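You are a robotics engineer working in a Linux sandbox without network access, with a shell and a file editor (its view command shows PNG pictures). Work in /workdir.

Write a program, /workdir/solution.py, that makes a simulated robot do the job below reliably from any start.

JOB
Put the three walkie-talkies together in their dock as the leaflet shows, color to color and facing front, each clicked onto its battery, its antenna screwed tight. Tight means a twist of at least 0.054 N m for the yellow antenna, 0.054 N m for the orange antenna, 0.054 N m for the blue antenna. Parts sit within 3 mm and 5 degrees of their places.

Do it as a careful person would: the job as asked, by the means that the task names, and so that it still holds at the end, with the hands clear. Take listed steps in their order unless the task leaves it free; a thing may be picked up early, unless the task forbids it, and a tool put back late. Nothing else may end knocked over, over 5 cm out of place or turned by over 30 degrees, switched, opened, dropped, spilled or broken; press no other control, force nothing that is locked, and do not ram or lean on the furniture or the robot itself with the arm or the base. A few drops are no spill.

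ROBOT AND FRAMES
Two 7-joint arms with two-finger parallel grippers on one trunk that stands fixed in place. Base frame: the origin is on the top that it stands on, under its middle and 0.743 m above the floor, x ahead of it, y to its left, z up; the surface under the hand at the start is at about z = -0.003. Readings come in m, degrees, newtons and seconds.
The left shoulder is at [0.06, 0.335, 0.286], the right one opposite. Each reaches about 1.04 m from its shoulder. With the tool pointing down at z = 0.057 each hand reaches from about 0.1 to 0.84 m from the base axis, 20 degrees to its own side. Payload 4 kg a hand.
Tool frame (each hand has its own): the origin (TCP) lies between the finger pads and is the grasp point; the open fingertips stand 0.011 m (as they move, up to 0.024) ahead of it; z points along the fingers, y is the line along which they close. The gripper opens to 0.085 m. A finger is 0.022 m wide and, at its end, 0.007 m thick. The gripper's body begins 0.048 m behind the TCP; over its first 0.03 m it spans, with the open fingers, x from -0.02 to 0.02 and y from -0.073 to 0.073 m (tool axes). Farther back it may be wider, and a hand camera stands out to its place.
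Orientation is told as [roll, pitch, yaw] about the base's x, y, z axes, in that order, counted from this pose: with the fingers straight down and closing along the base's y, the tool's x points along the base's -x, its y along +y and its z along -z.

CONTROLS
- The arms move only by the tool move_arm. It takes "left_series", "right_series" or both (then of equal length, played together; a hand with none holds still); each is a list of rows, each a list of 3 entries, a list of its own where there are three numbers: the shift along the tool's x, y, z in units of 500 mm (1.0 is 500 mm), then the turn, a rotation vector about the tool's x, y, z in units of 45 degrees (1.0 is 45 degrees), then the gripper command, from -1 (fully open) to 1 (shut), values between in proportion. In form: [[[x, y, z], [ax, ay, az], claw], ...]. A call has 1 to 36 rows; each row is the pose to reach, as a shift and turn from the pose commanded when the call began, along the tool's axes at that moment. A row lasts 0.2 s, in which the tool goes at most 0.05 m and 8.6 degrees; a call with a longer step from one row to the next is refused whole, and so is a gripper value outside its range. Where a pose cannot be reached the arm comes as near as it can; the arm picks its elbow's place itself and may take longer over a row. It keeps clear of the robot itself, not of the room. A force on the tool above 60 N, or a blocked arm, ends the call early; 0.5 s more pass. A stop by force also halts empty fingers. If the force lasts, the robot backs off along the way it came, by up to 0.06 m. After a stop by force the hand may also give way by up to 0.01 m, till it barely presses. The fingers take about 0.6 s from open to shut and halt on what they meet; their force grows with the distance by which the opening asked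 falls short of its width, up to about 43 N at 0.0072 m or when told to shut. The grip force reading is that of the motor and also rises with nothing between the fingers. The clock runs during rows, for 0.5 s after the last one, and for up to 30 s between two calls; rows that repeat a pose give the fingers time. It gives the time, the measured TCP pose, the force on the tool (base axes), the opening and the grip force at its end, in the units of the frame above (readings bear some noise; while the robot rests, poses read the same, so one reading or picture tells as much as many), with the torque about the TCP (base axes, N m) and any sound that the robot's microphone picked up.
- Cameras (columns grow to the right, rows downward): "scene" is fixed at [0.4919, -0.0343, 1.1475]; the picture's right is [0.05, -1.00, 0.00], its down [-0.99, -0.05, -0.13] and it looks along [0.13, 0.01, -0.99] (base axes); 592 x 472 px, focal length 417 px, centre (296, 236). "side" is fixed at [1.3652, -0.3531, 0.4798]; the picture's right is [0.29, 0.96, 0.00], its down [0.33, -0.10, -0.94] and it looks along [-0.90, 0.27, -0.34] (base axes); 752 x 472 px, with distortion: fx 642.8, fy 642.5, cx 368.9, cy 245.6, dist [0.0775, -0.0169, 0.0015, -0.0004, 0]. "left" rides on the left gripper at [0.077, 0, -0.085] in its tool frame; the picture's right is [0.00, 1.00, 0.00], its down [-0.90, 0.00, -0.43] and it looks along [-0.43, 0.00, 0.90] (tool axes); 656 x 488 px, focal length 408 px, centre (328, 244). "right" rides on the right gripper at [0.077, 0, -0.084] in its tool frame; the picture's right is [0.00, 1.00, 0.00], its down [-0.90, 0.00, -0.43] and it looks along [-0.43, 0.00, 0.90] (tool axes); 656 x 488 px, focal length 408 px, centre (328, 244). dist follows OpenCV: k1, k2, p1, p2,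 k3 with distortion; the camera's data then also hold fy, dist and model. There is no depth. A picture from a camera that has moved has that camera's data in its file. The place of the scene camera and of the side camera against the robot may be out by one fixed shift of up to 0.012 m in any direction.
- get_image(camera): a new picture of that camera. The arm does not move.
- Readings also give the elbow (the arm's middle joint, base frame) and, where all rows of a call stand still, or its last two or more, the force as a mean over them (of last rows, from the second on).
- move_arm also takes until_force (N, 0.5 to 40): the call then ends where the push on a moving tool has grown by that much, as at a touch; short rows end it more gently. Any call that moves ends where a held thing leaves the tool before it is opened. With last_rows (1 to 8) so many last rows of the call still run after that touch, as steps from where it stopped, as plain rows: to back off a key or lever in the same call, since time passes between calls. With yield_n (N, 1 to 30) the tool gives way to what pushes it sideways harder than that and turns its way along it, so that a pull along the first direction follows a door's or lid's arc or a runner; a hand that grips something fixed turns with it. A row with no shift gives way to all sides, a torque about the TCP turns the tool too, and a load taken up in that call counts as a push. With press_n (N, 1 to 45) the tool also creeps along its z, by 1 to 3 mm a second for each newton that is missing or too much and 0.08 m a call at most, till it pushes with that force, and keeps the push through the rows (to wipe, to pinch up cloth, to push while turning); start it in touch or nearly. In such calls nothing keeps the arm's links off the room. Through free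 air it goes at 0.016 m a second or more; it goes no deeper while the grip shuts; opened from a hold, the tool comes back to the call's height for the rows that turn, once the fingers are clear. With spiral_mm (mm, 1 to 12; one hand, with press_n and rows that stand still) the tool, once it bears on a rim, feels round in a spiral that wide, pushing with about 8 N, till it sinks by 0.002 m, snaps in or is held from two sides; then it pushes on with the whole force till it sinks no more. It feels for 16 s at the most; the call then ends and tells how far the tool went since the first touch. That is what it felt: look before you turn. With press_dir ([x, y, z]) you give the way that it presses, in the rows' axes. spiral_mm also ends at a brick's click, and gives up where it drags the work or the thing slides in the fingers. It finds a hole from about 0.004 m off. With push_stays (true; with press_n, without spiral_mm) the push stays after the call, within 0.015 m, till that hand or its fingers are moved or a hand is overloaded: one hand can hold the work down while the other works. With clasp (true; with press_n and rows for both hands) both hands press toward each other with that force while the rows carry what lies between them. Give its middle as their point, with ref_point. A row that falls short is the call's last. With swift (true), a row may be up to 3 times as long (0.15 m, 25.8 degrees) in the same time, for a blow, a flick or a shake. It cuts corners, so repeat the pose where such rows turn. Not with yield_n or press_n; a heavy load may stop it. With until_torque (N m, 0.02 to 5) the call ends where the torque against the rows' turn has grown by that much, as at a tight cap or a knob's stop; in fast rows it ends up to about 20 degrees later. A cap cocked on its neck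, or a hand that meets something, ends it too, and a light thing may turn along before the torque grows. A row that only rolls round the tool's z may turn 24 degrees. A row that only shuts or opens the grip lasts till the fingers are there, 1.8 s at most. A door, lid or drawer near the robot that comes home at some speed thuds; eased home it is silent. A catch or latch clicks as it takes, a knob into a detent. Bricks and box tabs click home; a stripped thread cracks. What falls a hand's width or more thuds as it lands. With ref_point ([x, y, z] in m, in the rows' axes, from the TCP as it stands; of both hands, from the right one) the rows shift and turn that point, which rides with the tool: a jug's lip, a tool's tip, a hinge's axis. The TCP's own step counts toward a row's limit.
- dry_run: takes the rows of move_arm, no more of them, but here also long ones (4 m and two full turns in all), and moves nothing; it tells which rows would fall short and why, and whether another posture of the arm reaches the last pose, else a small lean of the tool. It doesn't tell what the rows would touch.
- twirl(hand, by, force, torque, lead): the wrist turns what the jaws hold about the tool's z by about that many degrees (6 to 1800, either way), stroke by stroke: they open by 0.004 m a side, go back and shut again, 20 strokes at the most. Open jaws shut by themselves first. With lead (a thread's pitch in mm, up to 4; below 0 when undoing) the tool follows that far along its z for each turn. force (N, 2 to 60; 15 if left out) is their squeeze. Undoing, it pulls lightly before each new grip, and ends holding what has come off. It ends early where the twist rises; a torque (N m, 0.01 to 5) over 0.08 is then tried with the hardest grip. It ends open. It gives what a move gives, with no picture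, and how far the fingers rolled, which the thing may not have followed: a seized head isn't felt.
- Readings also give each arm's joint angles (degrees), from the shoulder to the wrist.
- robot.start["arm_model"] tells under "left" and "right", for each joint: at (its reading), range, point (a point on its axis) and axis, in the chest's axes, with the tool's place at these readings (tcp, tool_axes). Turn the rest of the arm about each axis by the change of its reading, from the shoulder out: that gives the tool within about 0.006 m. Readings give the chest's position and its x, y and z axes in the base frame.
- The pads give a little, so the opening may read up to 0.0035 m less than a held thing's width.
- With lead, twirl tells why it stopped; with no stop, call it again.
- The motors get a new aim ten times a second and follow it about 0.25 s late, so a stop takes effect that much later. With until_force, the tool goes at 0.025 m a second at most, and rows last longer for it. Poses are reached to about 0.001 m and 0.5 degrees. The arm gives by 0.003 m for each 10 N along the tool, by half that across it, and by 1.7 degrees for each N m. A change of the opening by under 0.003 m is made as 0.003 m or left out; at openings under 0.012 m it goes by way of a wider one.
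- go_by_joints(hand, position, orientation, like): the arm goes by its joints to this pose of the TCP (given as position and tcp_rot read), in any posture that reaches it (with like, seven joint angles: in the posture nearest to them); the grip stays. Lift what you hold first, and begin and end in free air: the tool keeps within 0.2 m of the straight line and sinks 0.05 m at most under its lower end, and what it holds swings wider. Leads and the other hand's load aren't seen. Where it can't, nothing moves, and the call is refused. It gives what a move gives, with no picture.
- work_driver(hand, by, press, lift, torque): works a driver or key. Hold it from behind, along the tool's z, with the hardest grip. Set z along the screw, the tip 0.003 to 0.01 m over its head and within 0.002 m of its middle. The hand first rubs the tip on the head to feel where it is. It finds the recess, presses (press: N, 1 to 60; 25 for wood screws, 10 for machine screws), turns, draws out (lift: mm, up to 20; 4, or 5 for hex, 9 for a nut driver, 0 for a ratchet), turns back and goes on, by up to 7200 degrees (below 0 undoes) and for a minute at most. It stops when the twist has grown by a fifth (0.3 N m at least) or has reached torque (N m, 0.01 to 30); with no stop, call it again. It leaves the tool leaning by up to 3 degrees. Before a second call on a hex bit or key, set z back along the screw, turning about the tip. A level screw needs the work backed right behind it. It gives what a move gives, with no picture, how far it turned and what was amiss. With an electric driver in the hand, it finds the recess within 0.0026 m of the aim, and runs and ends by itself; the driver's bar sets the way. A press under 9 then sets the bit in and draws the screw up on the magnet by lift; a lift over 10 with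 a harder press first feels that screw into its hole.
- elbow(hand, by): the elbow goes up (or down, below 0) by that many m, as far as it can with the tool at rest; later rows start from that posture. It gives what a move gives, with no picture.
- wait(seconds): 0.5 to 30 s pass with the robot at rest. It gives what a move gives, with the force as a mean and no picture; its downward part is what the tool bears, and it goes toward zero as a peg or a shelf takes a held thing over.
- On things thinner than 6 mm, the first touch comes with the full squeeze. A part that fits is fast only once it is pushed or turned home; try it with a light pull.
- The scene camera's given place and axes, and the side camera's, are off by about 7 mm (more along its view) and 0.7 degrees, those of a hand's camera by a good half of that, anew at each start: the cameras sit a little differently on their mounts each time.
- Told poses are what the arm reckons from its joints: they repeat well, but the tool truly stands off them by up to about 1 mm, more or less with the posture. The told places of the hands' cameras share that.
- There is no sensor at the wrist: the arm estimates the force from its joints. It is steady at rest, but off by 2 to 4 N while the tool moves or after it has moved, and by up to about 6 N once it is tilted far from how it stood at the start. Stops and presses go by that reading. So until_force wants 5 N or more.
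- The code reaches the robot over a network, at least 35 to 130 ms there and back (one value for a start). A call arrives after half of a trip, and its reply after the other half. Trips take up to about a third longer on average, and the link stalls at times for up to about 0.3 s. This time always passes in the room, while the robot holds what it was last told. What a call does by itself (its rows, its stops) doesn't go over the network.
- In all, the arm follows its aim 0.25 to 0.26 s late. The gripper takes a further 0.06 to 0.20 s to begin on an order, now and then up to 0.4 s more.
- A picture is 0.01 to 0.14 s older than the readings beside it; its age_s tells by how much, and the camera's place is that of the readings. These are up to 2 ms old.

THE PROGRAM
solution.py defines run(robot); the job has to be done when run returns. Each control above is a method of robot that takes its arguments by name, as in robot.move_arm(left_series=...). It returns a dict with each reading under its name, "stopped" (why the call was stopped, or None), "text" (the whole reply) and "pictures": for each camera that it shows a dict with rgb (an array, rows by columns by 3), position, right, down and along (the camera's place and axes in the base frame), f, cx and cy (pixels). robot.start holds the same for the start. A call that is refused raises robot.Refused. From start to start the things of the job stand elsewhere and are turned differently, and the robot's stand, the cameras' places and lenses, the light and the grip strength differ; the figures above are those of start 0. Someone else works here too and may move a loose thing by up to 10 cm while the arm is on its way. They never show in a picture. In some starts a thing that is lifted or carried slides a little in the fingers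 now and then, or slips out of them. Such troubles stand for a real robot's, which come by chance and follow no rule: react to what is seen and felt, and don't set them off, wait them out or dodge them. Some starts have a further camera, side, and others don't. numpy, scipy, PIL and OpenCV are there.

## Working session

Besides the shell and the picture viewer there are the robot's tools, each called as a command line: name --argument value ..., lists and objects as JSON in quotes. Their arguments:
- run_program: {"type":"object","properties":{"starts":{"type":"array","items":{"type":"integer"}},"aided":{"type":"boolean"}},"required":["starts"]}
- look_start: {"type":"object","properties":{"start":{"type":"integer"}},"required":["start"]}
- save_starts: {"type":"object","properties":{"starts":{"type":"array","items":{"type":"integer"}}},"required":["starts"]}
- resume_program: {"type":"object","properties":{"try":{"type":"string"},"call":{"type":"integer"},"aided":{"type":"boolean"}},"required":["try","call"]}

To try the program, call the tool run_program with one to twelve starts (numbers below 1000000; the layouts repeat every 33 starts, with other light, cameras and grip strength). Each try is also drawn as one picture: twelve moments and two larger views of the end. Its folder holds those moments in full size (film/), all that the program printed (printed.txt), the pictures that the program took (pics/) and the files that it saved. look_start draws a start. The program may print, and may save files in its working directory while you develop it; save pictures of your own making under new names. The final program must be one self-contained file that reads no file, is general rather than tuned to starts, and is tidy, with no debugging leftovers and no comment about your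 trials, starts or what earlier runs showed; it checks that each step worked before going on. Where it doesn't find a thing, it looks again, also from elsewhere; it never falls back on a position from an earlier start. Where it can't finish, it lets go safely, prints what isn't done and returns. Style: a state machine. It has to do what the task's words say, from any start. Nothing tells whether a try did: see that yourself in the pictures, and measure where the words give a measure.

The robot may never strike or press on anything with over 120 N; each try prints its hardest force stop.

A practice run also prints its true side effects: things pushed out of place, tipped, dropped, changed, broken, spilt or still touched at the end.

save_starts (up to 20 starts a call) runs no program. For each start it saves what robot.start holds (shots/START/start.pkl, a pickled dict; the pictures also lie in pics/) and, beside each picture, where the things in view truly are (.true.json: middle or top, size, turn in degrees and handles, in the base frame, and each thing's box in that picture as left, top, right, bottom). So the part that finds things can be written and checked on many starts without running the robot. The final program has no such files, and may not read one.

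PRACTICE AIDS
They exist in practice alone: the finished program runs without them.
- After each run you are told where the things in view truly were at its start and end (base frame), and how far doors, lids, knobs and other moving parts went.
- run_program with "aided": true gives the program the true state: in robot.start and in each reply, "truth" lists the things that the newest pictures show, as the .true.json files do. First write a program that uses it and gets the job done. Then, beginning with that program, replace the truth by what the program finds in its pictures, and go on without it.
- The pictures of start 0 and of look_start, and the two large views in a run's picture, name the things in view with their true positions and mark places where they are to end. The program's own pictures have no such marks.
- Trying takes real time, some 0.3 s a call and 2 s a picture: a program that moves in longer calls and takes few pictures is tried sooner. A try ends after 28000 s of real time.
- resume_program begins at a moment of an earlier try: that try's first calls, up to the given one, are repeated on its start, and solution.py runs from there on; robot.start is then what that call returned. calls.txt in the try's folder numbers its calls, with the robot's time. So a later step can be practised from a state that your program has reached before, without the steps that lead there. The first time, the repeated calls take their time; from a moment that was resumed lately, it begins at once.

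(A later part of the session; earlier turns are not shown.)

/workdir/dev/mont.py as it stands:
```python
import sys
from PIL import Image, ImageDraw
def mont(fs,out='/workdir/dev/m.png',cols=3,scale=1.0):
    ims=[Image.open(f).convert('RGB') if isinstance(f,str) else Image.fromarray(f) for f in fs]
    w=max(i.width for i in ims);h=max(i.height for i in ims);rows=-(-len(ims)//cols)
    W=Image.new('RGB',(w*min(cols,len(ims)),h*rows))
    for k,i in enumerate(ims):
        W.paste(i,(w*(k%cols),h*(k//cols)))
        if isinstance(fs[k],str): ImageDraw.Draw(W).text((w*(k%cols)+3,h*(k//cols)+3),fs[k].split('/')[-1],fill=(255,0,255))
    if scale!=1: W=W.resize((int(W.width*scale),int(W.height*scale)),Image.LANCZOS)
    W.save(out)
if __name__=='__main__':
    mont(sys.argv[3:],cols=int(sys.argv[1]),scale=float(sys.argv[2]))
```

View /workdir/dev/m.png

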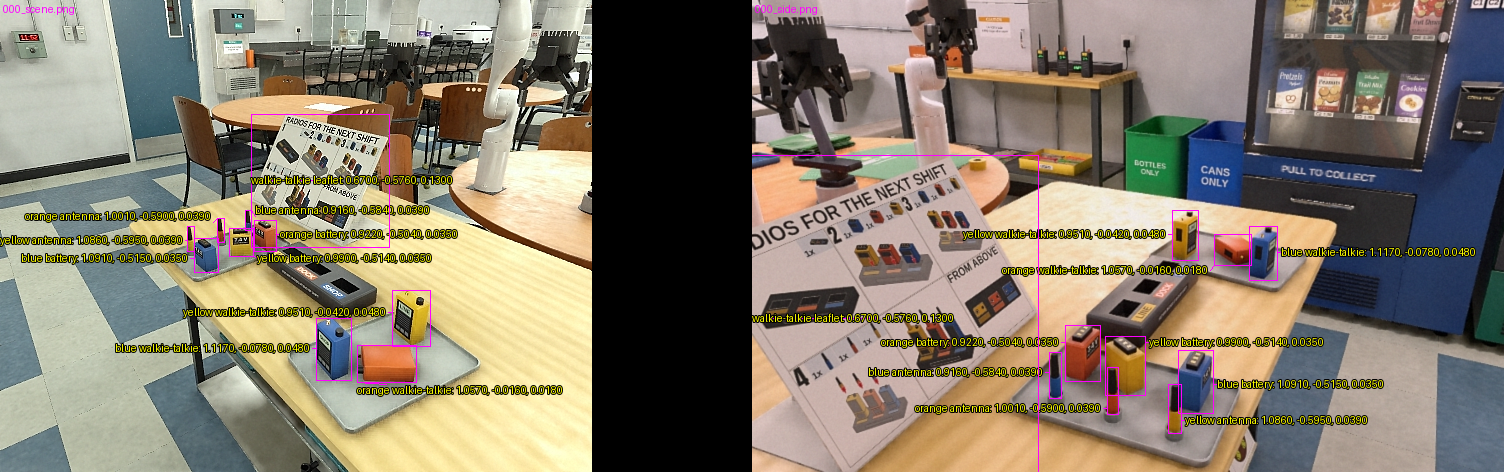

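run_program --starts '[335,336,337,338,339,340,341,342,343,344,345,346]' --aided false

```text
start 335: the program ran to its end; ended at 695 s after 411 calls; force stops 0; side effects: none; picture: runs/036_start335/film.png
truly, at the start (base frame, m): yellow battery middle [0.645, -0.157, 0.034], turned -51.0 degrees; orange battery middle [0.56, -0.211, 0.034], turned 134.0 degrees; blue battery middle [0.682, -0.093, 0.034], turned 134.0 degrees; yellow walkie-talkie middle [0.194, 0.104, 0.047], turned 140.0 degrees; yellow antenna middle [0.738, -0.15, 0.038], turned 134.0 degrees; orange walkie-talkie middle [0.202, 0.207, 0.047], turned 140.0 degrees; orange antenna middle [0.677, -0.21, 0.038], turned 134.0 degrees; blue walkie-talkie middle [0.302, 0.235, 0.047], turned 140.0 degrees; blue antenna middle [0.616, -0.269, 0.038], turned 134.0 degrees; walkie-talkie leaflet middle [0.393, -0.458, 0.129], turned 131.0 degrees; walkie-talkie dock middle [0.407, -0.066, 0.018], turned 141.0 degrees; battery tray middle [0.645, -0.177, 0.005], turned 134.0 degrees
truly, at the end (base frame, m): yellow battery middle [0.475, -0.122, 0.044], turned 140.0 degrees; orange battery middle [0.407, -0.067, 0.044], turned 140.0 degrees; blue battery middle [0.339, -0.011, 0.044], turned 139.0 degrees; yellow walkie-talkie middle [0.475, -0.122, 0.115], turned 140.0 degrees; yellow antenna middle [0.486, -0.132, 0.189], turned -156.0 degrees; orange walkie-talkie middle [0.407, -0.067, 0.115], turned 140.0 degrees; orange antenna middle [0.419, -0.076, 0.189], turned -125.0 degrees; blue walkie-talkie middle [0.339, -0.011, 0.115], turned 140.0 degrees; blue antenna middle [0.35, -0.02, 0.189], turned -106.0 degrees; walkie-talkie leaflet middle [0.393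, -0.458, 0.129], turned 131.0 degrees
The blue antenna holds a twist of 0.14 N m.
The orange antenna holds a twist of 0.18 N m.
The yellow antenna holds a twist of 0.15 N m.
All three walkie-talkies are assembled.

start 336: the program ran to its end; ended at 913 s after 487 calls; force stops 0; side effects: none; picture: runs/036_start336/film.png
truly, at the start (base frame, m): yellow battery middle [0.372, 0.258, 0.032], turned -154.0 degrees; orange battery middle [0.357, 0.188, 0.032], turned 173.0 degrees; blue battery middle [0.365, 0.372, 0.032], turned -56.0 degrees; yellow walkie-talkie middle [-0.145, 0.13, 0.045], turned -175.0 degrees; yellow antenna middle [0.456, 0.348, 0.037], turned 173.0 degrees; orange walkie-talkie middle [-0.212, 0.21, 0.045], turned -175.0 degrees; orange antenna middle [0.446, 0.263, 0.037], turned 173.0 degrees; blue walkie-talkie middle [-0.148, 0.293, 0.015], turned -129.0 degrees; blue antenna middle [0.436, 0.179, 0.037], turned 173.0 degrees; walkie-talkie leaflet middle [0.326, -0.127, 0.128], turned -179.0 degrees; battery tray middle [0.402, 0.268, 0.003], turned 173.0 degrees; walkie-talkie dock middle [0.076, 0.18, 0.016], turned -177.0 degrees
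truly, at the end (base frame, m): yellow battery middle [0.164, 0.185, 0.042], turned -178.0 degrees; orange battery middle [0.076, 0.18, 0.042], turned -178.0 degrees; blue battery middle [-0.012, 0.174, 0.042], turned -178.0 degrees; yellow walkie-talkie middle [0.164, 0.185, 0.114], turned -178.0 degrees; yellow antenna middle [0.179, 0.186, 0.187], turned 96.0 degrees; orange walkie-talkie middle [0.076, 0.18, 0.114], turned -178.0 degrees; orange antenna middle [0.091, 0.18, 0.187], turned -104.0 degrees; blue walkie-talkie middle [-0.012, 0.174, 0.114], turned -178.0 degrees; blue antenna middle [0.003, 0.175, 0.187], turned 4.0 degrees
set_down: the blue radio can't be set down at the place chosen
The blue antenna holds a twist of 0.24 N m.
The orange antenna holds a twist of 0.19 N m.
The yellow antenna holds a twist of 0.17 N m.
All three walkie-talkies are assembled.

start 337: the program ran to its end; ended at 685 s after 410 calls; force stops 0; side effects: none; picture: runs/036_start337/film.png
truly, at the start (base frame, m): yellow battery middle [0.551, -0.088, 0.036], turned -92.0 degrees; orange battery middle [0.473, -0.079, 0.036], turned 91.0 degrees; blue battery middle [0.625, -0.072, 0.036], turned -146.0 degrees; yellow walkie-talkie middle [0.448, 0.449, 0.049], turned 94.0 degrees; yellow antenna middle [0.644, -0.157, 0.041], turned 91.0 degrees; orange walkie-talkie middle [0.528, 0.516, 0.049], turned 94.0 degrees; orange antenna middle [0.559, -0.158, 0.041], turned 91.0 degrees; blue walkie-talkie middle [0.618, 0.463, 0.049], turned 94.0 degrees; blue antenna middle [0.474, -0.159, 0.041], turned 91.0 degrees; walkie-talkie leaflet middle [0.26, -0.019, 0.132], turned 101.0 degrees; battery tray middle [0.559, -0.113, 0.007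], turned 91.0 degrees; walkie-talkie dock middle [0.478, 0.206, 0.02], turned 93.0 degrees
truly, at the end (base frame, m): yellow battery middle [0.483, 0.119, 0.046], turned 92.0 degrees; orange battery middle [0.478, 0.206, 0.046], turned 92.0 degrees; blue battery middle [0.473, 0.294, 0.046], turned 92.0 degrees; yellow walkie-talkie middle [0.483, 0.119, 0.117], turned 92.0 degrees; yellow antenna middle [0.484, 0.104, 0.191], turned -135.0 degrees; orange walkie-talkie middle [0.478, 0.206, 0.117], turned 93.0 degrees; orange antenna middle [0.479, 0.191, 0.191], turned -180.0 degrees; blue walkie-talkie middle [0.473, 0.294, 0.117], turned 92.0 degrees; blue antenna middle [0.474, 0.279, 0.191], turned 171.0 degrees
pick: the orange radio slipped out of the grasp
The blue antenna holds a twist of 0.19 N m.
The orange antenna holds a twist of 0.16 N m.
The yellow antenna holds a twist of 0.20 N m.
All three walkie-talkies are assembled.

start 338: the program ran to its end; ended at 704 s after 394 calls; force stops 0; side effects: none; picture: runs/036_start338/film.png
truly, at the start (base frame, m): yellow battery middle [0.522, -0.052, 0.036], turned 145.0 degrees; orange battery middle [0.452, -0.057, 0.036], turned 85.0 degrees; blue battery middle [0.621, -0.074, 0.036], turned 85.0 degrees; yellow walkie-talkie middle [0.474, 0.431, 0.049], turned 82.0 degrees; yellow antenna middle [0.614, -0.153, 0.041], turned 85.0 degrees; orange walkie-talkie middle [0.566, 0.478, 0.049], turned 82.0 degrees; orange antenna middle [0.529, -0.145, 0.041], turned 85.0 degrees; blue walkie-talkie middle [0.642, 0.407, 0.049], turned 82.0 degrees; blue antenna middle [0.444, -0.137, 0.041], turned 85.0 degrees; walkie-talkie dock middle [0.475, 0.153, 0.02],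 turned 86.0 degrees; battery tray middle [0.533, -0.1, 0.007], turned 85.0 degrees; walkie-talkie leaflet middle [0.215, -0.027, 0.132], turned 69.0 degrees; walkie-talkie tray middle [0.562, 0.449, 0.005], turned 82.0 degrees
truly, at the end (base frame, m): yellow battery middle [0.469, 0.065, 0.046], turned 85.0 degrees; orange battery middle [0.475, 0.153, 0.046], turned 86.0 degrees; blue battery middle [0.481, 0.241, 0.046], turned 85.0 degrees; yellow walkie-talkie middle [0.469, 0.065, 0.117], turned 85.0 degrees; yellow antenna middle [0.468, 0.051, 0.191], turned -160.0 degrees; orange walkie-talkie middle [0.475, 0.153, 0.117], turned 86.0 degrees; orange antenna middle [0.474, 0.138, 0.191], turned 130.0 degrees; blue walkie-talkie middle [0.481, 0.241, 0.117], turned 85.0 degrees; blue antenna middle [0.479, 0.226, 0.191], turned -101.0 degrees
The blue antenna holds a twist of 0.23 N m.
The orange antenna holds a twist of 0.26 N m.
The yellow antenna holds a twist of 0.17 N m.
All three walkie-talkies are assembled.

start 339: the program ran to its end; ended at 852 s after 468 calls; force stops 0; side effects: none; picture: runs/036_start339/film.png
truly, at the start (base frame, m): yellow battery middle [0.548, -0.165, 0.031], turned -20.0 degrees; orange battery middle [0.484, -0.242, 0.031], turned 135.0 degrees; blue battery middle [0.604, -0.121, 0.031], turned 135.0 degrees; yellow walkie-talkie middle [0.151, 0.103, 0.044], turned 136.0 degrees; yellow antenna middle [0.661, -0.178, 0.036], turned 135.0 degrees; orange walkie-talkie middle [0.189, 0.189, 0.014], turned -61.0 degrees; orange antenna middle [0.601, -0.238, 0.036], turned 135.0 degrees; blue walkie-talkie middle [0.275, 0.21, 0.014], turned -55.0 degrees; blue antenna middle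 [0.541, -0.298, 0.036], turned 135.0 degrees; walkie-talkie leaflet middle [0.394, -0.465, 0.127], turned 131.0 degrees; walkie-talkie dock middle [0.328, -0.054, 0.015], turned 134.0 degrees; battery tray middle [0.569, -0.206, 0.002], turned 135.0 degrees
truly, at the end (base frame, m): yellow battery middle [0.389, -0.117, 0.041], turned 133.0 degrees; orange battery middle [0.328, -0.054, 0.041], turned 133.0 degrees; blue battery middle [0.266, 0.009, 0.041], turned 133.0 degrees; yellow walkie-talkie middle [0.389, -0.117, 0.113], turned 133.0 degrees; yellow antenna middle [0.399, -0.128, 0.186], turned -122.0 degrees; orange walkie-talkie middle [0.328, -0.054, 0.113], turned 133.0 degrees; orange antenna middle [0.338, -0.065, 0.186], turned -50.0 degrees; blue walkie-talkie middle [0.266, 0.009, 0.113], turned 133.0 degrees; blue antenna middle [0.276, -0.002, 0.186], turned -102.0 degrees; walkie-talkie leaflet middle [0.394, -0.465, 0.127], turned 131.0 degrees
insert: the blue battery slipped out of the grasp
The blue antenna holds a twist of 0.16 N m.
The orange antenna holds a twist of 0.14 N m.
The yellow antenna holds a twist of 0.16 N m.
All three walkie-talkies are assembled.

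start 340: the program ran to its end; ended at 825 s after 456 calls; force stops 0; side effects: none; picture: runs/036_start340/film.png
truly, at the start (base frame, m): yellow battery middle [0.533, -0.215, 0.037], turned 77.0 degrees; orange battery middle [0.464, -0.201, 0.037], turned 95.0 degrees; blue battery middle [0.621, -0.193, 0.037], turned -21.0 degrees; yellow walkie-talkie middle [0.42, 0.326, 0.05], turned 104.0 degrees; yellow antenna middle [0.64, -0.267, 0.041], turned 95.0 degrees; orange walkie-talkie middle [0.489, 0.405, 0.05], turned 104.0 degrees; orange antenna middle [0.555, -0.274, 0.041], turned 95.0 degrees; blue walkie-talkie middle [0.585, 0.367, 0.05], turned 104.0 degrees; blue antenna middle [0.47, -0.281, 0.041], turned 95.0 degrees; walkie-talkie dock middle [0.472, 0.05, 0.021], turned 95.0 degrees; battery tray middle [0.551, -0.229, 0.008], turned 95.0 degrees; walkie-talkie leaflet middle [0.266, -0.286, 0.133], turned 89.0 degrees
truly, at the end (base frame, m): yellow battery middle [0.48, -0.038, 0.047], turned 94.0 degrees; orange battery middle [0.472, 0.05, 0.047], turned 94.0 degrees; blue battery middle [0.464, 0.137, 0.047], turned 94.0 degrees; yellow walkie-talkie middle [0.48, -0.038, 0.118], turned 94.0 degrees; yellow antenna middle [0.481, -0.053, 0.192], turned -103.0 degrees; orange walkie-talkie middle [0.472, 0.05, 0.118], turned 94.0 degrees; orange antenna middle [0.473, 0.035, 0.192], turned 119.0 degrees; blue walkie-talkie middle [0.464, 0.137, 0.118], turned 94.0 degrees; blue antenna middle [0.465, 0.122, 0.192], turned -149.0 degrees
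The blue antenna holds a twist of 0.17 N m.
The orange antenna holds a twist of 0.16 N m.
The yellow antenna holds a twist of 0.15 N m.
All three walkie-talkies are assembled.

start 341: the program ran to its end; ended at 731 s after 431 calls; force stops 0; side effects: none; picture: runs/036_start341/film.png
truly, at the start (base frame, m): yellow battery middle [0.515, -0.104, 0.032], turned -85.0 degrees; orange battery middle [0.43, -0.104, 0.032], turned 37.0 degrees; blue battery middle [0.606, -0.086, 0.032], turned 89.0 degrees; yellow walkie-talkie middle [0.488, 0.388, 0.045], turned 106.0 degrees; yellow antenna middle [0.605, -0.166, 0.036], turned 89.0 degrees; orange walkie-talkie middle [0.553, 0.469, 0.045], turned 106.0 degrees; orange antenna middle [0.52, -0.164, 0.036], turned 89.0 degrees; blue walkie-talkie middle [0.633, 0.431, 0.015], turned -53.0 degrees; blue antenna middle [0.435, -0.162, 0.036], turned 89.0 degrees; walkie-talkie dock middle [0.501, 0.146, 0.016], turned 84.0 degrees; walkie-talkie leaflet middle [0.246, -0.055, 0.128], turned 87.0 degrees; battery tray middle [0.521, -0.119, 0.003], turned 89.0 degrees; walkie-talkie tray middle [0.561, 0.44, 0.001], turned 106.0 degrees
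truly, at the end (base frame, m): yellow battery middle [0.493, 0.058, 0.042], turned 83.0 degrees; orange battery middle [0.501, 0.146, 0.042], turned 83.0 degrees; blue battery middle [0.51, 0.233, 0.042], turned 83.0 degrees; yellow walkie-talkie middle [0.493, 0.058, 0.113], turned 83.0 degrees; yellow antenna middle [0.491, 0.043, 0.187], turned -98.0 degrees; orange walkie-talkie middle [0.501, 0.146, 0.113], turned 83.0 degrees; orange antenna middle [0.5, 0.131, 0.187], turned 132.0 degrees; blue walkie-talkie middle [0.51, 0.233, 0.113], turned 83.0 degrees; blue antenna middle [0.509, 0.218, 0.187], turned 143.0 degrees
pick: the orange radio slipped out of the grasp
The blue antenna holds a twist of 0.18 N m.
The orange antenna holds a twist of 0.20 N m.
The yellow antenna holds a twist of 0.12 N m.
All three walkie-talkies are assembled.

start 342: the program ran to its end; ended at 673 s after 389 calls; force stops 0; side effects: none; picture: runs/036_start342/film.png
truly, at the start (base frame, m): yellow battery middle [0.525, -0.117, 0.028], turned 80.0 degrees; orange battery middle [0.445, -0.09, 0.028], turned 41.0 degrees; blue battery middle [0.609, -0.132, 0.028], turned 80.0 degrees; yellow walkie-talkie middle [0.451, 0.408, 0.041], turned 93.0 degrees; yellow antenna middle [0.596, -0.211, 0.032], turned 80.0 degrees; orange walkie-talkie middle [0.524, 0.452, 0.011], turned -162.0 degrees; orange antenna middle [0.512, -0.196, 0.032], turned 80.0 degrees; blue walkie-talkie middle [0.621, 0.418, 0.041], turned 93.0 degrees; blue antenna middle [0.428, -0.182, 0.032], turned 80.0 degrees; walkie-talkie dock middle [0.469, 0.167, 0.012], turned 88.0 degrees; walkie-talkie leaflet middle [0.251, -0.097, 0.123], turned 86.0 degrees; battery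 tray middle [0.52, -0.152, -0.001], turned 80.0 degrees
truly, at the end (base frame, m): yellow battery middle [0.465, 0.079, 0.038], turned 86.0 degrees; orange battery middle [0.469, 0.167, 0.038], turned 86.0 degrees; blue battery middle [0.473, 0.255, 0.038], turned 86.0 degrees; yellow walkie-talkie middle [0.465, 0.079, 0.109], turned 86.0 degrees; yellow antenna middle [0.465, 0.064, 0.183], turned -163.0 degrees; orange walkie-talkie middle [0.469, 0.167, 0.109], turned 86.0 degrees; orange antenna middle [0.468, 0.152, 0.183], turned 102.0 degrees; blue walkie-talkie middle [0.473, 0.255, 0.109], turned 86.0 degrees; blue antenna middle [0.472, 0.24, 0.183], turned 136.0 degrees
The blue antenna holds a twist of 0.18 N m.
The orange antenna holds a twist of 0.20 N m.
The yellow antenna holds a twist of 0.20 N m.
All three walkie-talkies are assembled.

start 343: the program ran to its end; ended at 733 s after 417 calls; force stops 0; side effects: none; picture: runs/036_start343/film.png
truly, at the start (base frame, m): yellow battery middle [0.662, -0.203, 0.028], turned 136.0 degrees; orange battery middle [0.599, -0.282, 0.028], turned 130.0 degrees; blue battery middle [0.721, -0.141, 0.028], turned 136.0 degrees; yellow walkie-talkie middle [0.16, 0.104, 0.041], turned 142.0 degrees; yellow antenna middle [0.779, -0.196, 0.033], turned 136.0 degrees; orange walkie-talkie middle [0.166, 0.208, 0.041], turned 142.0 degrees; orange antenna middle [0.72, -0.258, 0.033], turned 136.0 degrees; blue walkie-talkie middle [0.265, 0.237, 0.041], turned 142.0 degrees; blue antenna middle [0.662, -0.319, 0.033], turned 136.0 degrees; walkie-talkie dock middle [0.397, -0.053, 0.012], turned 140.0 degrees; walkie-talkie leaflet middle [0.473, -0.474, 0.124], turned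 153.0 degrees
truly, at the end (base frame, m): yellow battery middle [0.465, -0.109, 0.038], turned 139.0 degrees; orange battery middle [0.397, -0.053, 0.038], turned 139.0 degrees; blue battery middle [0.33, 0.003, 0.038], turned 139.0 degrees; yellow walkie-talkie middle [0.465, -0.109, 0.11], turned 139.0 degrees; yellow antenna middle [0.476, -0.119, 0.183], turned -146.0 degrees; orange walkie-talkie middle [0.397, -0.053, 0.11], turned 139.0 degrees; orange antenna middle [0.409, -0.063, 0.183], turned -116.0 degrees; blue walkie-talkie middle [0.33, 0.003, 0.11], turned 139.0 degrees; blue antenna middle [0.341, -0.006, 0.183], turned -105.0 degrees; walkie-talkie leaflet middle [0.473, -0.474, 0.124], turned 153.0 degrees
The blue antenna holds a twist of 0.13 N m.
The orange antenna holds a twist of 0.12 N m.
The yellow antenna holds a twist of 0.12 N m.
All three walkie-talkies are assembled.

start 344: the program ran to its end; ended at 831 s after 463 calls; force stops 0; side effects: none; picture: runs/036_start344/film.png
truly, at the start (base frame, m): yellow battery middle [0.648, -0.239, 0.027], turned 155.0 degrees; orange battery middle [0.612, -0.316, 0.027], turned 155.0 degrees; blue battery middle [0.698, -0.179, 0.027], turned -173.0 degrees; yellow walkie-talkie middle [0.178, 0.102, 0.01], turned 37.0 degrees; yellow antenna middle [0.757, -0.196, 0.032], turned 155.0 degrees; orange walkie-talkie middle [0.214, 0.202, 0.01], turned 164.0 degrees; orange antenna middle [0.72, -0.273, 0.032], turned 155.0 degrees; blue walkie-talkie middle [0.307, 0.213, 0.04], turned 126.0 degrees; blue antenna middle [0.684, -0.35, 0.032], turned 155.0 degrees; walkie-talkie leaflet middle [0.376, -0.477, 0.123], turned 119.0 degrees; walkie-talkie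 dock middle [0.422, -0.083, 0.011], turned 136.0 degrees; battery tray middle [0.68, -0.254, -0.002], turned 155.0 degrees
truly, at the end (base frame, m): yellow battery middle [0.485, -0.145, 0.037], turned 135.0 degrees; orange battery middle [0.422, -0.084, 0.037], turned 135.0 degrees; blue battery middle [0.359, -0.022, 0.037], turned 135.0 degrees; yellow walkie-talkie middle [0.485, -0.145, 0.108], turned 135.0 degrees; yellow antenna middle [0.496, -0.155, 0.182], turned -130.0 degrees; orange walkie-talkie middle [0.422, -0.084, 0.108], turned 134.0 degrees; orange antenna middle [0.432, -0.094, 0.182], turned 170.0 degrees; blue walkie-talkie middle [0.359, -0.022, 0.108], turned 135.0 degrees; blue antenna middle [0.369, -0.033, 0.182], turned -91.0 degrees; walkie-talkie leaflet middle [0.376, -0.477, 0.123], turned 119.0 degrees
pick: the orange radio slipped out of the grasp
The blue antenna holds a twist of 0.19 N m.
The orange antenna holds a twist of 0.13 N m.
The yellow antenna holds a twist of 0.12 N m.
All three walkie-talkies are assembled.

start 345: the program ran to its end; ended at 27 s after 14 calls; force stops 0; side effects: none; picture: runs/036_start345/film.png
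truly, at the start (base frame, m): yellow battery middle [0.99, -0.514, 0.035], turned 145.0 degrees; orange battery middle [0.922, -0.504, 0.035], turned 86.0 degrees; blue battery middle [1.091, -0.515, 0.035], turned 86.0 degrees; yellow walkie-talkie middle [0.951, -0.042, 0.048], turned 78.0 degrees; yellow antenna middle [1.086, -0.595, 0.039], turned 86.0 degrees; orange walkie-talkie middle [1.057, -0.016, 0.018], turned 46.0 degrees; orange antenna middle [1.001, -0.59, 0.039], turned 86.0 degrees; blue walkie-talkie middle [1.117, -0.078, 0.048], turned 78.0 degrees; blue antenna middle [0.916, -0.584, 0.039], turned 86.0 degrees; walkie-talkie leaflet middle [0.67, -0.576, 0.13], turned 87.0 degrees
truly, at the end (base frame, m): yellow battery middle [0.99, -0.514, 0.035], turned 145.0 degrees; orange battery middle [0.922, -0.504, 0.035], turned 86.0 degrees; blue battery middle [1.091, -0.515, 0.035], turned 86.0 degrees; yellow walkie-talkie middle [0.951, -0.042, 0.048], turned 78.0 degrees; yellow antenna middle [1.086, -0.595, 0.039], turned 86.0 degrees; orange walkie-talkie middle [1.057, -0.016, 0.018], turned 46.0 degrees; orange antenna middle [1.001, -0.59, 0.039], turned 86.0 degrees; blue walkie-talkie middle [1.117, -0.078, 0.048], turned 78.0 degrees; blue antenna middle [0.916, -0.584, 0.039], turned 86.0 degrees
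The dock stands too far away for a hand to get over it.
Not done: yellow battery, orange battery, blue battery, yellow radio, orange radio, blue radio, yellow antenna, orange antenna, blue antenna.

start 346: the program ran to its end; ended at 710 s after 414 calls; force stops 0; side effects: none; picture: runs/036_start346/film.png
truly, at the start (base frame, m): yellow battery middle [0.678, -0.255, 0.028], turned 109.0 degrees; orange battery middle [0.587, -0.283, 0.028], turned 123.0 degrees; blue battery middle [0.728, -0.19, 0.028], turned 123.0 degrees; yellow walkie-talkie middle [0.243, 0.1, 0.041], turned 133.0 degrees; yellow antenna middle [0.773, -0.256, 0.032], turned 123.0 degrees; orange walkie-talkie middle [0.264, 0.202, 0.041], turned 133.0 degrees; orange antenna middle [0.702, -0.303, 0.032], turned 123.0 degrees; blue walkie-talkie middle [0.367, 0.217, 0.041], turned 133.0 degrees; blue antenna middle [0.631, -0.35, 0.032], turned 123.0 degrees; walkie-talkie leaflet middle [0.388, -0.491, 0.123], turned 130.0 degrees; walkie-talkie dock middle [0.411, -0.061, 0.012], turned 131.0 degrees; battery tray middle [0.677, -0.266, -0.001], turned 123.0 degrees; walkie-talkie tray middle [0.285, 0.18, -0.003], turned 133.0 degrees
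truly, at the end (base frame, m): yellow battery middle [0.469, -0.128, 0.038], turned 130.0 degrees; orange battery middle [0.411, -0.062, 0.038], turned 130.0 degrees; blue battery middle [0.353, 0.005, 0.038], turned 130.0 degrees; yellow walkie-talkie middle [0.469, -0.128, 0.109], turned 130.0 degrees; yellow antenna middle [0.478, -0.14, 0.182], turned -156.0 degrees; orange walkie-talkie middle [0.411, -0.062, 0.109], turned 130.0 degrees; orange antenna middle [0.42, -0.073, 0.182], turned -76.0 degrees; blue walkie-talkie middle [0.353, 0.005, 0.109], turned 130.0 degrees; blue antenna middle [0.363, -0.006, 0.182], turned -116.0 degrees; walkie-talkie leaflet middle [0.388, -0.491, 0.123], turned 130.0 degrees
The blue antenna holds a twist of 0.18 N m.
The orange antenna holds a twist of 0.17 N m.
The yellow antenna holds a twist of 0.12 N m.
All three walkie-talkies are assembled.
```

```bash
cd /workdir && ls runs/034_start329 runs/034_start329/pics | head -120 | tr '\n' ' '; echo; sed -n 1,3p runs/034_start329/calls.txt | cut -c1-250; grep -n -i -E "until_force" runs/034_start329/calls.txt | cut -c1-220 | head -30
```

```text
runs/034_start329: calls.txt film film.png pics printed.txt solution.py  runs/034_start329/pics: 000_left.json 000_left.png 000_right.json 000_right.png 000_scene.json 000_scene.png 000_side.json 000_side.png 006_scene.json 006_scene.png 007_side.json 007_side.png 011_right.json 011_right.png 014_right.json 014_right.png 018_right.json 018_right.png 021_right.json 021_right.png 024_right.json 024_right.png 028_right.json 028_right.png 032_right.json 032_right.png 035_right.json 035_right.png 044_left.json 044_left.png 048_left.json 048_left.png 051_left.json 051_left.png 055_left.json 055_left.png 058_left.json 058_left.png 062_left.json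 062_left.png 066_left.json 066_left.png 069_left.json 069_left.png 075_left.json 075_left.png 084_left.json 084_left.png 086_left.json 086_left.png 092_left.json 092_left.png 096_left.json 096_left.png 104_left.json 104_left.png 106_left.json 106_left.png 112_left.json 112_left.png 115_left.json 115_left.png 124_left.json 124_left.png 126_left.json 126_left.png 132_left.json 132_left.png 140_right.json 140_right.png 147_right.json 147_right.png 150_right.json 150_right.png 157_right.json 157_right.png 174_right.json 174_right.png 178_right.json 178_right.png 186_right.json 186_right.png 191_right.json 191_right.png 195_right.json 195_right.png 203_right.json 203_right.png 205_right.json 205_right.png 212_right.json 212_right.png 224_right.json 224_right.png 227_right.json 227_right.png 235_right.json 235_right.png 240_right.json 240_right.png 247_left.json 247_left.png 254_left.json 254_left.png 257_left.json 257_left.png 261_left.json 261_left.png 268_left.json 268_left.png 274_left.json 
1 0.1 s dry_run
2 7.0 s move_arm
3 7.1 s dry_run
```

```bash
cd /workdir; python3 dev/mont.py 3 0.7 runs/034_start329/pics/{150,157,174,178,186,191}_right.png; sed -n 145,192p runs/034_start329/calls.txt | tr '\n' ';'
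```

```text
145 214.4 s move_arm;146 215.2 s move_arm;147 216.9 s move_arm;148 216.9 s get_image;149 219.8 s dry_run;150 222.6 s move_arm;151 222.6 s get_image;152 223.7 s move_arm;153 227.0 s move_arm;154 228.6 s move_arm;155 229.8 s move_arm;156 229.9 s dry_run;157 235.2 s move_arm;158 235.3 s get_image;159 237.0 s move_arm;160 238.9 s move_arm;161 239.8 s move_arm;162 241.4 s move_arm;163 241.4 s get_image;164 245.2 s dry_run;165 247.9 s move_arm;166 248.0 s get_image;167 250.4 s move_arm;168 253.6 s move_arm;169 255.0 s move_arm;170 256.4 s move_arm;171 256.5 s dry_run;172 262.2 s move_arm;173 262.3 s get_image;174 264.2 s move_arm;175 264.3 s get_image;176 265.6 s move_arm;177 267.2 s move_arm;178 268.1 s move_arm;179 269.5 s move_arm;180 269.6 s dry_run;181 273.3 s move_arm;182 273.3 s get_image;183 275.4 s move_arm;184 276.2 s move_arm;185 276.9 s move_arm;186 277.6 s move_arm;187 278.4 s move_arm;188 279.1 s move_arm;189 279.9 s move_arm;190 280.6 s move_arm;191 281.3 s move_arm;192 283.1 s move_arm;
```

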